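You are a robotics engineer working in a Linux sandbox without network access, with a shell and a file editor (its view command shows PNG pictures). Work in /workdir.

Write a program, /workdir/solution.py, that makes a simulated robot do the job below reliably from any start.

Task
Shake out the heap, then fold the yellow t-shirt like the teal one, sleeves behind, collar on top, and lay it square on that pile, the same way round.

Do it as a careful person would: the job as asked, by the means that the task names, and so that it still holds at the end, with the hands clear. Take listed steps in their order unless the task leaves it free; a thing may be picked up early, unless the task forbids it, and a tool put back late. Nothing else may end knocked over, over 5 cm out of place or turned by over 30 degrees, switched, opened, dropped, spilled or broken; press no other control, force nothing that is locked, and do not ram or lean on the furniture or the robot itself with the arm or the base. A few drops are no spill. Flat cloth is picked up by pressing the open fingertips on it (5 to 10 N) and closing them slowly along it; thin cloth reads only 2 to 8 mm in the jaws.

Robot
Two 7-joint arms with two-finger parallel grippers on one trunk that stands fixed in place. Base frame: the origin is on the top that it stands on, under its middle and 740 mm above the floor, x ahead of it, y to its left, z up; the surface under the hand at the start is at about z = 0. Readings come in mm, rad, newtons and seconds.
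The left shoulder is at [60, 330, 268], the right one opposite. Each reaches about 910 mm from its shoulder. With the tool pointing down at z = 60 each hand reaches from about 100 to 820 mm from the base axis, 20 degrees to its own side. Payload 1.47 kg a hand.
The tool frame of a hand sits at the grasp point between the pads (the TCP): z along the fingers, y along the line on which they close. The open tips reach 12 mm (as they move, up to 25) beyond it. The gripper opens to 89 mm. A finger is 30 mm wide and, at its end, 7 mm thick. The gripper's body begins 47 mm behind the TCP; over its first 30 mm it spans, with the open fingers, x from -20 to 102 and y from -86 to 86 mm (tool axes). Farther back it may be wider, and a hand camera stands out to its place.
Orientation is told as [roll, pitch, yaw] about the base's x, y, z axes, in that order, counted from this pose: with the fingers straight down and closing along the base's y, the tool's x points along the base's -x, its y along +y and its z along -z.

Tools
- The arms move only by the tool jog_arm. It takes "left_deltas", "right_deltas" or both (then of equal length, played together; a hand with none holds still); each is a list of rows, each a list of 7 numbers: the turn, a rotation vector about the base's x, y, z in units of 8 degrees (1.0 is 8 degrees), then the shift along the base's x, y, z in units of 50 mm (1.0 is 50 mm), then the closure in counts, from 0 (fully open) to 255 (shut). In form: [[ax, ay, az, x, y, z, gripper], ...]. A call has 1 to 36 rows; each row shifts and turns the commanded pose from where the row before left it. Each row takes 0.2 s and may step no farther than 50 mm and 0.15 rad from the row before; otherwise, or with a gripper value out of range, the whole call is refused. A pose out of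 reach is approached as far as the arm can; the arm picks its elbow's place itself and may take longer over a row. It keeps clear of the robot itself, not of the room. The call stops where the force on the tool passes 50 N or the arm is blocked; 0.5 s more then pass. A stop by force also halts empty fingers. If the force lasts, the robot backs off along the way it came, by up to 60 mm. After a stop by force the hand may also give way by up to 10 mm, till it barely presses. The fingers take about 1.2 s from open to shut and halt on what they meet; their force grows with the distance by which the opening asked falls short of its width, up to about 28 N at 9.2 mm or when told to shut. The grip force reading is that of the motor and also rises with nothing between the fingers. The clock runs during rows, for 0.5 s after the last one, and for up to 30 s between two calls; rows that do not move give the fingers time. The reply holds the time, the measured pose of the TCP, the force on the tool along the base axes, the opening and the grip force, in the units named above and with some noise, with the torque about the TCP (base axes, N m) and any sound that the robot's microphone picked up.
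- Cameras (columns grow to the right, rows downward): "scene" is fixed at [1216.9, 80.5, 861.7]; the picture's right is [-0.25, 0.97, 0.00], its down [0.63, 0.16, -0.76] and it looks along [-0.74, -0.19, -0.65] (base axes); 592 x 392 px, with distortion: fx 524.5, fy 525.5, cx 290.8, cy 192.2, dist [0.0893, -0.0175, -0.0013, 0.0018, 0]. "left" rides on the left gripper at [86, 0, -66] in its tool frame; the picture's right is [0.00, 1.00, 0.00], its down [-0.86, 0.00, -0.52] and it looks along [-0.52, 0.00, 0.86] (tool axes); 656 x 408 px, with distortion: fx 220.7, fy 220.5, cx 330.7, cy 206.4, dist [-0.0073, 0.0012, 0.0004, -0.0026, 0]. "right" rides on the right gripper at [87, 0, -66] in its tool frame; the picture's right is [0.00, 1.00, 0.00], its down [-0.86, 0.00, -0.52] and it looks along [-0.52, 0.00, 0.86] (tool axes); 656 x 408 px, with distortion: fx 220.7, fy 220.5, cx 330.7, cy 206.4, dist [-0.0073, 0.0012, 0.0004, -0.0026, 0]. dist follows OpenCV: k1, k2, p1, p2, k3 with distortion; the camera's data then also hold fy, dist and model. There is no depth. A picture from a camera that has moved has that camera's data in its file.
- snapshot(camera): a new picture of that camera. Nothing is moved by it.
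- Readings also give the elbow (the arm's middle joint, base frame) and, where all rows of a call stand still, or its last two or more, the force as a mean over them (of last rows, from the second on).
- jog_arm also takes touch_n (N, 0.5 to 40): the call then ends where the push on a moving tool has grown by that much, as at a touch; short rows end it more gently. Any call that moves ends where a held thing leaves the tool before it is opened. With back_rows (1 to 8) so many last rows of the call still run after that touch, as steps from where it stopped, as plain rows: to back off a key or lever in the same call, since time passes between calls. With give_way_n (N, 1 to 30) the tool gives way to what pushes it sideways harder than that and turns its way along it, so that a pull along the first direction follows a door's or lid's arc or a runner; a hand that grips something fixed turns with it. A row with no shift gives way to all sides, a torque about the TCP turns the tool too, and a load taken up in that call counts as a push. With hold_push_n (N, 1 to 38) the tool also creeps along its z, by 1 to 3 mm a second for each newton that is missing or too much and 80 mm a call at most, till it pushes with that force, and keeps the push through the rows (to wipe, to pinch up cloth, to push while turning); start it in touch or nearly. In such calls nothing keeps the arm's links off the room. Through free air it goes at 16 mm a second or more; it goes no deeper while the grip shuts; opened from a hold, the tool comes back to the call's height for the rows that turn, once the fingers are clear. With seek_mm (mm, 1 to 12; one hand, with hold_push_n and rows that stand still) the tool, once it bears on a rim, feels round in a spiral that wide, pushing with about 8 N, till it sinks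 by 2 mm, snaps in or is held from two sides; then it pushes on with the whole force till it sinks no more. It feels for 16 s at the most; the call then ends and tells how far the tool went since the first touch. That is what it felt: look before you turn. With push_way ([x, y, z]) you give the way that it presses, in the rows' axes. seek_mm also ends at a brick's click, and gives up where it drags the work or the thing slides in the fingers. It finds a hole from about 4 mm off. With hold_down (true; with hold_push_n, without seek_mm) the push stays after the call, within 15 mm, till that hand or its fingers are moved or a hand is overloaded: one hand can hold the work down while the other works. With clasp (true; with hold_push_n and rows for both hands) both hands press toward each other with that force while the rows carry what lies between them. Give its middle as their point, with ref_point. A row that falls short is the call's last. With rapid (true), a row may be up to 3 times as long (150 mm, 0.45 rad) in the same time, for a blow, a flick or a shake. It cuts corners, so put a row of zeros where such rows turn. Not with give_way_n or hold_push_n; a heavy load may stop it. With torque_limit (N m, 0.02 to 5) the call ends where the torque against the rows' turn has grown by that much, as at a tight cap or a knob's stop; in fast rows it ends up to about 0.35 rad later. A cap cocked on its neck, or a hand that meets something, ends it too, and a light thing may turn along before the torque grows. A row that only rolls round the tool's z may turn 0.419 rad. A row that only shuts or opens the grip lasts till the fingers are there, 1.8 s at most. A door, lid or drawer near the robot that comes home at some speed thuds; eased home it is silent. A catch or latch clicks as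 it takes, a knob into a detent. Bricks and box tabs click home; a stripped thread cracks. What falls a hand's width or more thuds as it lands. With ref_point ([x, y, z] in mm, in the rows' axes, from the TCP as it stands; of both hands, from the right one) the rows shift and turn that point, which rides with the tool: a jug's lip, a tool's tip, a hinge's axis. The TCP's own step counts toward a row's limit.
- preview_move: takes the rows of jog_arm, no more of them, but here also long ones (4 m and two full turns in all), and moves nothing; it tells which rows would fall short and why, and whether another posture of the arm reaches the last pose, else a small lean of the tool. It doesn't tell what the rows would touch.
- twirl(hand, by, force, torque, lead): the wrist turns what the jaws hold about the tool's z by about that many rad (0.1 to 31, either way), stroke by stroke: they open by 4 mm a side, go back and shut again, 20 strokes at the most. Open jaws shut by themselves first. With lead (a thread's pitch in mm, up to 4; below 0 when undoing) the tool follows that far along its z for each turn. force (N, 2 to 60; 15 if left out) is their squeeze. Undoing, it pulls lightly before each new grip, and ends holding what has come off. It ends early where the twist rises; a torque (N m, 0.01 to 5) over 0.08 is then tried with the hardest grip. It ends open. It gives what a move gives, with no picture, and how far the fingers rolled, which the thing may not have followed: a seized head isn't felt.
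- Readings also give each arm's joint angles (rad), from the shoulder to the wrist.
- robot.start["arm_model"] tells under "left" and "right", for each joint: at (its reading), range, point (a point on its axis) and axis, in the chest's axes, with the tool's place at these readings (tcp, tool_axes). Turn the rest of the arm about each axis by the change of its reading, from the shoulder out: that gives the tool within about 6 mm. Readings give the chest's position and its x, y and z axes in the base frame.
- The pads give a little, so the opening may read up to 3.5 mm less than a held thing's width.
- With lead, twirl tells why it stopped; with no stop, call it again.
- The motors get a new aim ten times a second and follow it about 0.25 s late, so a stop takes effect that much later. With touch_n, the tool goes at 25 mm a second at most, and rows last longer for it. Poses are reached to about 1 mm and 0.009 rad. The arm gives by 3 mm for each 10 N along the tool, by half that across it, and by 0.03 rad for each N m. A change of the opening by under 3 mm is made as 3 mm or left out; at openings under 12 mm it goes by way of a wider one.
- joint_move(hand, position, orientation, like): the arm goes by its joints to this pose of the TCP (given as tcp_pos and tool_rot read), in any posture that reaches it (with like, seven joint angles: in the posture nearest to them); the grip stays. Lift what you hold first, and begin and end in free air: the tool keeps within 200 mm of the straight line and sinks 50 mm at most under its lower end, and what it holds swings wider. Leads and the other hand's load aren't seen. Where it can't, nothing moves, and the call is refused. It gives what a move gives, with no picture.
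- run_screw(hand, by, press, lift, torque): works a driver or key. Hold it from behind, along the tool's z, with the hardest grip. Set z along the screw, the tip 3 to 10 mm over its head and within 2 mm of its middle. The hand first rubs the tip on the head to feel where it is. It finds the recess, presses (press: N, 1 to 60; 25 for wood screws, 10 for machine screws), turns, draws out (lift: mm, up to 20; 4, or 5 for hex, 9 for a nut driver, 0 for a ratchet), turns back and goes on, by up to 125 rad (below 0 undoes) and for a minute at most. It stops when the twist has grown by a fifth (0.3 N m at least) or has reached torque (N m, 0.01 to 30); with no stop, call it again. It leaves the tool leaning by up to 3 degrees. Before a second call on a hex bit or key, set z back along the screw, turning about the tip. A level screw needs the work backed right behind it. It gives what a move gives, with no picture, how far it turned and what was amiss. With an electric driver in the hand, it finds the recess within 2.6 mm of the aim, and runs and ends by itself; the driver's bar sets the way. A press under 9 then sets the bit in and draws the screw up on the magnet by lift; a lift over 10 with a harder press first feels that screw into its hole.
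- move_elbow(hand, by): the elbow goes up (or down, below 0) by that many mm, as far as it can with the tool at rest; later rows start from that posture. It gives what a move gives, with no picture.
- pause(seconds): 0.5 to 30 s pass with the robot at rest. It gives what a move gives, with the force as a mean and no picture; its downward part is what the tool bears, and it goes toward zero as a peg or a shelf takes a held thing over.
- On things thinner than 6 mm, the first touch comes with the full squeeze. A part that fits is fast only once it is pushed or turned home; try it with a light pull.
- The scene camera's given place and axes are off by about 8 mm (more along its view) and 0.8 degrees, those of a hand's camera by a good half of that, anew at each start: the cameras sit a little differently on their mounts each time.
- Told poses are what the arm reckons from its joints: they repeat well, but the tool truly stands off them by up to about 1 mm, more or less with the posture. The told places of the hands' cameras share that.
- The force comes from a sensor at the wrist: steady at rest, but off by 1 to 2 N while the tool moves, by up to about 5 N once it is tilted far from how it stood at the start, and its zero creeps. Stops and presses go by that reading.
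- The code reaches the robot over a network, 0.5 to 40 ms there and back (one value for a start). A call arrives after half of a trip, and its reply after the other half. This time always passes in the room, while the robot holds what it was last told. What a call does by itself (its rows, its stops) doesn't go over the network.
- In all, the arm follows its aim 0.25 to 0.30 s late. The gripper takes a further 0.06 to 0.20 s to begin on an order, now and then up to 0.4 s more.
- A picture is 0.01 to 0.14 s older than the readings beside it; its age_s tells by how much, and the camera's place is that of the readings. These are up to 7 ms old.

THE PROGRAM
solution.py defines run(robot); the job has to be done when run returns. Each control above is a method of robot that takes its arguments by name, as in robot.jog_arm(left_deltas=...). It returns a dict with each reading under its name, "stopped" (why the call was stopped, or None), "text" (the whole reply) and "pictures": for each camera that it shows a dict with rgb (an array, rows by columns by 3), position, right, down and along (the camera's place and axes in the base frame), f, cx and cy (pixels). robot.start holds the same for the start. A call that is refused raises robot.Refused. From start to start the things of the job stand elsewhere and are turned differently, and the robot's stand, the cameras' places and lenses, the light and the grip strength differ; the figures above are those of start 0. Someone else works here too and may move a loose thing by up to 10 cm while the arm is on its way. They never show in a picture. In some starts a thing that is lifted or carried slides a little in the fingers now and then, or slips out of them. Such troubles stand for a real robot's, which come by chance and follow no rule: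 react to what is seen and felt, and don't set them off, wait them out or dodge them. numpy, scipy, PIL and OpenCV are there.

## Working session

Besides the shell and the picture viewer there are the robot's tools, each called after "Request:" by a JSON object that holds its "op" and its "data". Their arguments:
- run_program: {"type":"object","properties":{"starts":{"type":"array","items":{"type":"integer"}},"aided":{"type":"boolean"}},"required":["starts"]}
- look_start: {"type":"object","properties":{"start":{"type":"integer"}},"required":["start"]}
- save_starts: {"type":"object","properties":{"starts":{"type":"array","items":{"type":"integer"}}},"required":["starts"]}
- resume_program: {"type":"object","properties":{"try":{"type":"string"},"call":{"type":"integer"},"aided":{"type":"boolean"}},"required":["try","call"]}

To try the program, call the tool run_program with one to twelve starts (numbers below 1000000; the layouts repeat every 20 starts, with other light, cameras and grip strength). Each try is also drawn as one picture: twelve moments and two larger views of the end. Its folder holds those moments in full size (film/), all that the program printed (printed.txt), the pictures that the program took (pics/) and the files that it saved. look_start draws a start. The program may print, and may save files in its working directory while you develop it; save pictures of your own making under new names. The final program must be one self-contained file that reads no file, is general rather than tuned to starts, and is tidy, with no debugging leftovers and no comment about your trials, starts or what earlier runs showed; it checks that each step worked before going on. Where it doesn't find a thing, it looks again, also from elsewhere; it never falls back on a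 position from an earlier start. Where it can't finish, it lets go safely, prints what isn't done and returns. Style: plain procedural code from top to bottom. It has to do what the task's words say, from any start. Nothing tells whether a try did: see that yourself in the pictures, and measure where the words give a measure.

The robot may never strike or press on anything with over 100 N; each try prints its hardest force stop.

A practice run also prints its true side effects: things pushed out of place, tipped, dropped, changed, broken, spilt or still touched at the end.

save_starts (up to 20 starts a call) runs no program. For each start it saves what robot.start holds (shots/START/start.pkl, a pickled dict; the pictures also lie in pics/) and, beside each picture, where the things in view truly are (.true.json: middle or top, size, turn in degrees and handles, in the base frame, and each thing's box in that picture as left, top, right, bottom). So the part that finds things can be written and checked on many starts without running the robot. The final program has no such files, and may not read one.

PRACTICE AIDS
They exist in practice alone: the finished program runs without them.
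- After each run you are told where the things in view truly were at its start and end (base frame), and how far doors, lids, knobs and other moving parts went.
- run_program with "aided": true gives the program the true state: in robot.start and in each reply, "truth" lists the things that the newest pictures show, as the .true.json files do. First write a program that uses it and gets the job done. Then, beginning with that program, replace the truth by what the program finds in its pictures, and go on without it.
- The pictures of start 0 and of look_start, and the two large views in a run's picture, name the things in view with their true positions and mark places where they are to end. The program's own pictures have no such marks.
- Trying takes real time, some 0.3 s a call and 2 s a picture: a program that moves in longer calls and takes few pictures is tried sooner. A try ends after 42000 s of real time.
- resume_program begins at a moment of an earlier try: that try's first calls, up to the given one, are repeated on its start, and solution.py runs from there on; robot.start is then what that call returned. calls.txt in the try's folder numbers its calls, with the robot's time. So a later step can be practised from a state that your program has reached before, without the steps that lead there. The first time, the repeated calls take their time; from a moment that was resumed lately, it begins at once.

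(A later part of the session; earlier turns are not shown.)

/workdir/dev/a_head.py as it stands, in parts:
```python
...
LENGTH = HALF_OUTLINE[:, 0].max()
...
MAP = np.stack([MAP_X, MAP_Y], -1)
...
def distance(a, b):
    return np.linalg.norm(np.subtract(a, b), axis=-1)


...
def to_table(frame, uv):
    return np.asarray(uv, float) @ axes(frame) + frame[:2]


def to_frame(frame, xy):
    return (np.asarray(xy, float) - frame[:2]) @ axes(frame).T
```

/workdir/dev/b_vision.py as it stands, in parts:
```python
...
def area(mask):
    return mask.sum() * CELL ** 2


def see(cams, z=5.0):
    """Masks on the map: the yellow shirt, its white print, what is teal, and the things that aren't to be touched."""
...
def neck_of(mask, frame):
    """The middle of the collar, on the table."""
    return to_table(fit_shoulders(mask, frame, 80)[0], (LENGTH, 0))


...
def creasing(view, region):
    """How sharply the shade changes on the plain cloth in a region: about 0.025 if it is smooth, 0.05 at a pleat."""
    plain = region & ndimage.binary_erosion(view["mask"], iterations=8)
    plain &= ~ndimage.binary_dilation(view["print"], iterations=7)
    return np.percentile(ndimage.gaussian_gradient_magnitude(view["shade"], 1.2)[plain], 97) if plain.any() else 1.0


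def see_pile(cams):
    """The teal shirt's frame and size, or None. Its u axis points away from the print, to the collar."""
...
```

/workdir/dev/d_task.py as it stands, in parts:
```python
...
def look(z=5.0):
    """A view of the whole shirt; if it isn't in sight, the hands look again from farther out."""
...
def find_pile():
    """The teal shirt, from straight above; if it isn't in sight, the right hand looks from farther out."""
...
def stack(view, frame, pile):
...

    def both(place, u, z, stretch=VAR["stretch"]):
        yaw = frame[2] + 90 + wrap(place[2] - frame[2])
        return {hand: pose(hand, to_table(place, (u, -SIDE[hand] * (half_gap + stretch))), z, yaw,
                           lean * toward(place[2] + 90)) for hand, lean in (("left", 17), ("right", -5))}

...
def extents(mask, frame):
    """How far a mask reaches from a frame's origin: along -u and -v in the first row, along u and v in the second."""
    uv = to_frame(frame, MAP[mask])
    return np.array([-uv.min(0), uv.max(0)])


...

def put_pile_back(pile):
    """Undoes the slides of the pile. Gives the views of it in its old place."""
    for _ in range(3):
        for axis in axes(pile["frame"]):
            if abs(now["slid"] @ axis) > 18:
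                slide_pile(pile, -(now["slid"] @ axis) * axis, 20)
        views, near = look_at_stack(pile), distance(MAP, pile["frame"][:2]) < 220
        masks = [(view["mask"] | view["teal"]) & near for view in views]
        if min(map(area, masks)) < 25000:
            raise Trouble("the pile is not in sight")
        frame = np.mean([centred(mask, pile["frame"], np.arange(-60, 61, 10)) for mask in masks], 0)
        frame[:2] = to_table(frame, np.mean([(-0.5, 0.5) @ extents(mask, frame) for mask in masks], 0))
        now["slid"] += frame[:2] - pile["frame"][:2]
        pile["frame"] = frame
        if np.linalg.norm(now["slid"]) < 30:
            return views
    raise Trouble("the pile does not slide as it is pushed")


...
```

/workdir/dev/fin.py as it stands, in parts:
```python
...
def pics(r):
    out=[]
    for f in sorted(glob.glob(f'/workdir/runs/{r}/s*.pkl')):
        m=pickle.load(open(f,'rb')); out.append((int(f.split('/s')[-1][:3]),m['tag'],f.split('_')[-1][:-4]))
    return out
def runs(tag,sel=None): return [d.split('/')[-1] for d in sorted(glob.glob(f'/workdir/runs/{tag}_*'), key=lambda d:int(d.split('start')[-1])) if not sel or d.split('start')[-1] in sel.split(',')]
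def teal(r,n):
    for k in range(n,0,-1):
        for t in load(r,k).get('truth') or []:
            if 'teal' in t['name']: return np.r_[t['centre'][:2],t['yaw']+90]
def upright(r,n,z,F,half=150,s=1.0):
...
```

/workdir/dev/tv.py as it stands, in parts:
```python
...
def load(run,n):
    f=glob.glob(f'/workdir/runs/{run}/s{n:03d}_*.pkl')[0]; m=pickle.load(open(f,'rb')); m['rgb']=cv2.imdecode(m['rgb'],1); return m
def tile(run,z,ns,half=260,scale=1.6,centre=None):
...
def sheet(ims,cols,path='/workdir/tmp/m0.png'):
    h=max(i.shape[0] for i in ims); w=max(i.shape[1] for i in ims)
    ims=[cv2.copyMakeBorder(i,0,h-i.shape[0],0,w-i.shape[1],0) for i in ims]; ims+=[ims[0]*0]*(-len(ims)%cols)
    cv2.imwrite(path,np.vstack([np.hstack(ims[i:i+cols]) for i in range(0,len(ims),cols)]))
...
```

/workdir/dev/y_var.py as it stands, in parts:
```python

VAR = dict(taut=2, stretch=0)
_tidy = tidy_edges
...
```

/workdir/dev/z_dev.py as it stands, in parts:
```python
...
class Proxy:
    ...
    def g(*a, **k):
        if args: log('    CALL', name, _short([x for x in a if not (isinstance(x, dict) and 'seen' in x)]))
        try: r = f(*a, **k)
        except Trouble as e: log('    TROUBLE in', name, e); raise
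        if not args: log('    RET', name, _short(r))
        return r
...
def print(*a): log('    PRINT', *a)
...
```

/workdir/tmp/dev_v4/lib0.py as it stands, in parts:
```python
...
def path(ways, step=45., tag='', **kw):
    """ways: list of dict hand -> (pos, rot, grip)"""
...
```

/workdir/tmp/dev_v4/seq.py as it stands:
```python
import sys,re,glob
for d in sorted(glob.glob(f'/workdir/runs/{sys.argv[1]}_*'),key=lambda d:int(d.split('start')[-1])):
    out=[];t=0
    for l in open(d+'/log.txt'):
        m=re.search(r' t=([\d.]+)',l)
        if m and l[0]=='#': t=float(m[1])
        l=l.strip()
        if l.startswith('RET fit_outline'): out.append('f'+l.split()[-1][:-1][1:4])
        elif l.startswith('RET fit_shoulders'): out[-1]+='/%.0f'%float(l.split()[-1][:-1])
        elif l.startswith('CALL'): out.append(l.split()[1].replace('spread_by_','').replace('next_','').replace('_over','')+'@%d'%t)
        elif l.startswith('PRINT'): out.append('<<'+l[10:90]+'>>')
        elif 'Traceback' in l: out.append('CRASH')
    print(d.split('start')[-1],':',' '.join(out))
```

Request:
{"op": "run_program", "data": {"starts": [1,4,8,11,12,14,15,18,26,36,27,33], "aided": true}}

```text
start 1: the program ran to its end; ended at 399 s after 224 calls; force stops 0; side effects: none; picture: runs/017_start1/film.png
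truly, at the start (base frame, mm): small yellow t-shirt middle [550.0, 3.0, 35.0], its own corners (two of the hem, then the upper outer ends) [[557.0, 47.0, 1.0], [577.0, -3.0, 2.0], [559.0, -113.0, 1.0], [492.0, 43.0, 1.0]], the middle of its top edge [549.0, -27.0, 56.0], 18% lying open; folded small teal t-shirt middle [450.0, -332.0, 31.0], turned 106.0 degrees; folded small red t-shirt middle [440.0, -344.0, 10.0], turned 103.0 degrees; blue shorts middle [578.0, 359.0, 9.0], its own corners (two of the hem, then the upper outer ends) [[516.0, 541.0, 5.0], [501.0, 521.0, 13.0], [423.0, 408.0, 2.0], [424.0, 418.0, 14.0]], the middle of its top edge [420.0, 228.0, 17.0], 33% lying open
truly, at the end (base frame, mm): small yellow t-shirt middle [459.0, -330.0, 56.0], its own corners (two of the hem, then the upper outer ends) [[387.0, -407.0, 49.0], [353.0, -301.0, 58.0], [396.0, -352.0, 49.0], [439.0, -347.0, 62.0]], the middle of its top edge [360.0, -371.0, 49.0], 29% lying open

start 4: the program ran to its end; ended at 861 s after 450 calls; force stops 0; side effects: dry tee is still touched; picture: runs/017_start4/film.png
truly, at the start (base frame, mm): small yellow t-shirt middle [553.0, -1.0, 32.0], its own corners (two of the hem, then the upper outer ends) [[474.0, -5.0, 1.0], [546.0, 4.0, 1.0], [602.0, -99.0, 1.0], [498.0, 76.0, 1.0]], the middle of its top edge [637.0, -23.0, 5.0], 21% lying open; folded small teal t-shirt middle [575.0, -336.0, 31.0], turned 99.0 degrees; folded small red t-shirt middle [564.0, -348.0, 10.0], turned 97.0 degrees
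truly, at the end (base frame, mm): small yellow t-shirt middle [673.0, 20.0, 265.0], its own corners (two of the hem, then the upper outer ends) [[631.0, 132.0, 221.0], [698.0, 170.0, 404.0], [677.0, -142.0, 421.0], [664.0, 25.0, 7.0]], the middle of its top edge [673.0, -145.0, 192.0], 13% lying open

start 8: the program ran to its end; ended at 398 s after 233 calls; force stops 0; side effects: none; picture: runs/017_start8/film.png
truly, at the start (base frame, mm): small yellow t-shirt middle [553.0, -1.0, 32.0], its own corners (two of the hem, then the upper outer ends) [[474.0, -6.0, 1.0], [546.0, 3.0, 1.0], [602.0, -99.0, 1.0], [498.0, 76.0, 1.0]], the middle of its top edge [637.0, -23.0, 5.0], 21% lying open; folded small teal t-shirt middle [549.0, -434.0, 31.0], turned 113.0 degrees; folded small red t-shirt middle [542.0, -442.0, 10.0], turned 110.0 degrees
truly, at the end (base frame, mm): small yellow t-shirt middle [560.0, -421.0, 55.0], its own corners (two of the hem, then the upper outer ends) [[501.0, -522.0, 50.0], [466.0, -408.0, 57.0], [519.0, -456.0, 49.0], [500.0, -433.0, 61.0]], the middle of its top edge [458.0, -462.0, 43.0], 30% lying open

start 11: the program ran to its end; ended at 368 s after 197 calls; force stops 0; side effects: none; picture: runs/017_start11/film.png
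truly, at the start (base frame, mm): small yellow t-shirt middle [553.0, -1.0, 32.0], its own corners (two of the hem, then the upper outer ends) [[474.0, -5.0, 1.0], [546.0, 4.0, 1.0], [602.0, -99.0, 1.0], [498.0, 76.0, 1.0]], the middle of its top edge [637.0, -23.0, 5.0], 21% lying open; folded small teal t-shirt middle [485.0, -363.0, 31.0], turned 85.0 degrees; folded small red t-shirt middle [475.0, -361.0, 10.0], turned 82.0 degrees; blue shorts middle [578.0, 359.0, 9.0], its own corners (two of the hem, then the upper outer ends) [[516.0, 541.0, 5.0], [501.0, 522.0, 13.0], [423.0, 408.0, 2.0], [424.0, 418.0, 14.0]], the middle of its top edge [420.0, 228.0, 17.0], 33% lying open
truly, at the end (base frame, mm): small yellow t-shirt middle [496.0, -365.0, 56.0], its own corners (two of the hem, then the upper outer ends) [[410.0, -407.0, 50.0], [441.0, -284.0, 51.0], [440.0, -360.0, 51.0], [434.0, -349.0, 56.0]], the middle of its top edge [385.0, -359.0, 43.0], 29% lying open

start 12: the program ran to its end; ended at 800 s after 428 calls; force stops 0; side effects: none; picture: runs/017_start12/film.png
truly, at the start (base frame, mm): small yellow t-shirt middle [550.0, -23.0, 35.0], its own corners (two of the hem, then the upper outer ends) [[543.0, -67.0, 1.0], [523.0, -17.0, 2.0], [541.0, 92.0, 1.0], [608.0, -63.0, 1.0]], the middle of its top edge [551.0, 7.0, 56.0], 18% lying open; folded small teal t-shirt middle [523.0, -356.0, 31.0], turned 86.0 degrees; folded small red t-shirt middle [513.0, -355.0, 10.0], turned 84.0 degrees
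truly, at the end (base frame, mm): small yellow t-shirt middle [535.0, -348.0, 55.0], its own corners (two of the hem, then the upper outer ends) [[427.0, -408.0, 56.0], [438.0, -282.0, 52.0], [486.0, -330.0, 47.0], [484.0, -335.0, 51.0]], the middle of its top edge [428.0, -343.0, 44.0], 29% lying open

start 14: the program ran to its end; ended at 407 s after 217 calls; force stops 0; side effects: none; picture: runs/017_start14/film.png
truly, at the start (base frame, mm): small yellow t-shirt middle [550.0, -23.0, 35.0], its own corners (two of the hem, then the upper outer ends) [[543.0, -67.0, 1.0], [523.0, -17.0, 2.0], [541.0, 93.0, 1.0], [608.0, -63.0, 1.0]], the middle of its top edge [551.0, 7.0, 56.0], 18% lying open; folded small teal t-shirt middle [462.0, -425.0, 31.0], turned 118.0 degrees; folded small red t-shirt middle [456.0, -430.0, 10.0], turned 115.0 degrees; blue shorts middle [578.0, 359.0, 9.0], its own corners (two of the hem, then the upper outer ends) [[516.0, 541.0, 5.0], [501.0, 522.0, 13.0], [423.0, 408.0, 2.0], [424.0, 418.0, 14.0]], the middle of its top edge [420.0, 228.0, 17.0], 33% lying open
truly, at the end (base frame, mm): small yellow t-shirt middle [471.0, -422.0, 54.0], its own corners (two of the hem, then the upper outer ends) [[406.0, -524.0, 58.0], [349.0, -422.0, 51.0], [436.0, -447.0, 48.0], [420.0, -432.0, 59.0]], the middle of its top edge [377.0, -472.0, 46.0], 28% lying open

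start 15: the program ran to its end; ended at 339 s after 190 calls; force stops 0; side effects: none; picture: runs/017_start15/film.png
truly, at the start (base frame, mm): small yellow t-shirt middle [547.0, -19.0, 32.0], its own corners (two of the hem, then the upper outer ends) [[626.0, -15.0, 1.0], [554.0, -24.0, 1.0], [498.0, 79.0, 1.0], [602.0, -96.0, 1.0]], the middle of its top edge [463.0, 3.0, 5.0], 21% lying open; folded small teal t-shirt middle [582.0, -399.0, 31.0], turned 113.0 degrees; folded small red t-shirt middle [574.0, -407.0, 10.0], turned 110.0 degrees
truly, at the end (base frame, mm): small yellow t-shirt middle [593.0, -384.0, 55.0], its own corners (two of the hem, then the upper outer ends) [[521.0, -484.0, 58.0], [468.0, -357.0, 54.0], [554.0, -396.0, 51.0], [538.0, -386.0, 64.0]], the middle of its top edge [496.0, -410.0, 43.0], 28% lying open

start 18: the program ran to its end; ended at 577 s after 311 calls; force stops 0; side effects: none; picture: runs/017_start18/film.png
truly, at the start (base frame, mm): small yellow t-shirt middle [550.0, -23.0, 35.0], its own corners (two of the hem, then the upper outer ends) [[543.0, -67.0, 1.0], [523.0, -17.0, 2.0], [541.0, 93.0, 1.0], [608.0, -63.0, 1.0]], the middle of its top edge [551.0, 7.0, 56.0], 18% lying open; folded small teal t-shirt middle [478.0, -417.0, 31.0], turned 82.0 degrees; folded small red t-shirt middle [468.0, -413.0, 10.0], turned 80.0 degrees; blue shorts middle [578.0, 359.0, 9.0], its own corners (two of the hem, then the upper outer ends) [[516.0, 541.0, 5.0], [501.0, 522.0, 13.0], [423.0, 408.0, 2.0], [424.0, 418.0, 14.0]], the middle of its top edge [420.0, 228.0, 17.0], 33% lying open
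truly, at the end (base frame, mm): small yellow t-shirt middle [491.0, -410.0, 54.0], its own corners (two of the hem, then the upper outer ends) [[380.0, -450.0, 61.0], [396.0, -343.0, 61.0], [436.0, -424.0, 47.0], [428.0, -402.0, 50.0]], the middle of its top edge [389.0, -395.0, 47.0], 28% lying open

start 26: the program ran to its end; ended at 683 s after 333 calls; force stops 0; side effects: dry pile was pushed out of place; picture: runs/017_start26/film.png
truly, at the start (base frame, mm): small yellow t-shirt middle [547.0, -19.0, 32.0], its own corners (two of the hem, then the upper outer ends) [[626.0, -15.0, 1.0], [554.0, -24.0, 1.0], [498.0, 79.0, 1.0], [602.0, -96.0, 1.0]], the middle of its top edge [463.0, 3.0, 5.0], 21% lying open; folded small teal t-shirt middle [540.0, -458.0, 31.0], turned 85.0 degrees; folded small red t-shirt middle [530.0, -455.0, 10.0], turned 82.0 degrees
truly, at the end (base frame, mm): small yellow t-shirt middle [406.0, -14.0, 5.0], its own corners (two of the hem, then the upper outer ends) [[237.0, 167.0, 16.0], [553.0, 171.0, 21.0], [643.0, -116.0, 9.0], [188.0, -147.0, 1.0]], the middle of its top edge [414.0, -212.0, 2.0], 89% lying open; blue shorts middle [578.0, 359.0, 9.0], its own corners (two of the hem, then the upper outer ends) [[516.0, 541.0, 4.0], [501.0, 522.0, 13.0], [423.0, 408.0, 2.0], [424.0, 418.0, 14.0]], the middle of its top edge [420.0, 228.0, 17.0], 33% lying open

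start 36: the program ran to its end; ended at 684 s after 358 calls; force stops 0; side effects: dry pile was pushed out of place; dry tee is still touched; picture: runs/017_start36/film.png
truly, at the start (base frame, mm): small yellow t-shirt middle [550.0, -23.0, 35.0], its own corners (two of the hem, then the upper outer ends) [[543.0, -67.0, 1.0], [523.0, -17.0, 2.0], [541.0, 93.0, 1.0], [608.0, -63.0, 1.0]], the middle of its top edge [551.0, 7.0, 56.0], 18% lying open; folded small teal t-shirt middle [564.0, -454.0, 31.0], turned 80.0 degrees; folded small red t-shirt middle [554.0, -451.0, 10.0], turned 77.0 degrees; blue shorts middle [578.0, 359.0, 9.0], its own corners (two of the hem, then the upper outer ends) [[516.0, 541.0, 5.0], [501.0, 522.0, 13.0], [423.0, 408.0, 2.0], [424.0, 418.0, 14.0]], the middle of its top edge [420.0, 228.0, 17.0], 33% lying open
truly, at the end (base frame, mm): small yellow t-shirt middle [375.0, 49.0, 9.0], its own corners (two of the hem, then the upper outer ends) [[534.0, -150.0, 18.0], [288.0, -151.0, 4.0], [331.0, 158.0, 29.0], [566.0, 185.0, 1.0]], the middle of its top edge [309.0, 174.0, 2.0], 68% lying open; blue shorts middle [578.0, 359.0, 9.0], its own corners (two of the hem, then the upper outer ends) [[516.0, 541.0, 3.0], [501.0, 522.0, 13.0], [423.0, 408.0, 2.0], [424.0, 418.0, 14.0]], the middle of its top edge [420.0, 228.0, 17.0], 33% lying open; folded small red t-shirt middle [589.0, -253.0, 10.0], turned 77.0 degrees; folded small teal t-shirt middle [600.0, -256.0, 31.0], turned 79.0 degrees

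start 27: the program ran to its end; ended at 862 s after 462 calls; force stops 0; side effects: dry pile was pushed out of place; picture: runs/017_start27/film.png
truly, at the start (base frame, mm): small yellow t-shirt middle [547.0, -19.0, 32.0], its own corners (two of the hem, then the upper outer ends) [[626.0, -15.0, 1.0], [554.0, -24.0, 1.0], [498.0, 79.0, 1.0], [602.0, -96.0, 1.0]], the middle of its top edge [463.0, 3.0, 5.0], 21% lying open; folded small teal t-shirt middle [612.0, -438.0, 31.0], turned 97.0 degrees; folded small red t-shirt middle [600.0, -447.0, 10.0], turned 94.0 degrees
truly, at the end (base frame, mm): small yellow t-shirt middle [324.0, -22.0, 13.0], its own corners (two of the hem, then the upper outer ends) [[272.0, 202.0, 8.0], [480.0, 84.0, 2.0], [319.0, -38.0, 31.0], [462.0, -83.0, 3.0]], the middle of its top edge [270.0, -176.0, 4.0], 48% lying open; blue shorts middle [578.0, 359.0, 9.0], its own corners (two of the hem, then the upper outer ends) [[516.0, 541.0, 3.0], [501.0, 522.0, 13.0], [423.0, 408.0, 2.0], [424.0, 418.0, 14.0]], the middle of its top edge [420.0, 228.0, 17.0], 33% lying open; folded small teal t-shirt middle [591.0, -299.0, 31.0], turned 97.0 degrees; folded small red t-shirt middle [580.0, -308.0, 10.0], turned 95.0 degrees

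start 33: the program ran to its end; ended at 403 s after 225 calls; force stops 0; side effects: none; picture: runs/017_start33/film.png
truly, at the start (base frame, mm): small yellow t-shirt middle [547.0, -19.0, 32.0], its own corners (two of the hem, then the upper outer ends) [[626.0, -15.0, 1.0], [554.0, -24.0, 1.0], [498.0, 79.0, 1.0], [602.0, -96.0, 1.0]], the middle of its top edge [463.0, 3.0, 5.0], 21% lying open; folded small teal t-shirt middle [446.0, -455.0, 31.0], turned 79.0 degrees; folded small red t-shirt middle [436.0, -453.0, 10.0], turned 76.0 degrees; blue shorts middle [578.0, 359.0, 9.0], its own corners (two of the hem, then the upper outer ends) [[516.0, 541.0, 5.0], [501.0, 521.0, 13.0], [423.0, 408.0, 2.0], [424.0, 418.0, 14.0]], the middle of its top edge [420.0, 228.0, 17.0], 33% lying open
truly, at the end (base frame, mm): small yellow t-shirt middle [460.0, -446.0, 54.0], its own corners (two of the hem, then the upper outer ends) [[347.0, -492.0, 58.0], [365.0, -368.0, 50.0], [400.0, -468.0, 47.0], [402.0, -416.0, 54.0]], the middle of its top edge [356.0, -440.0, 45.0], 28% lying open
```

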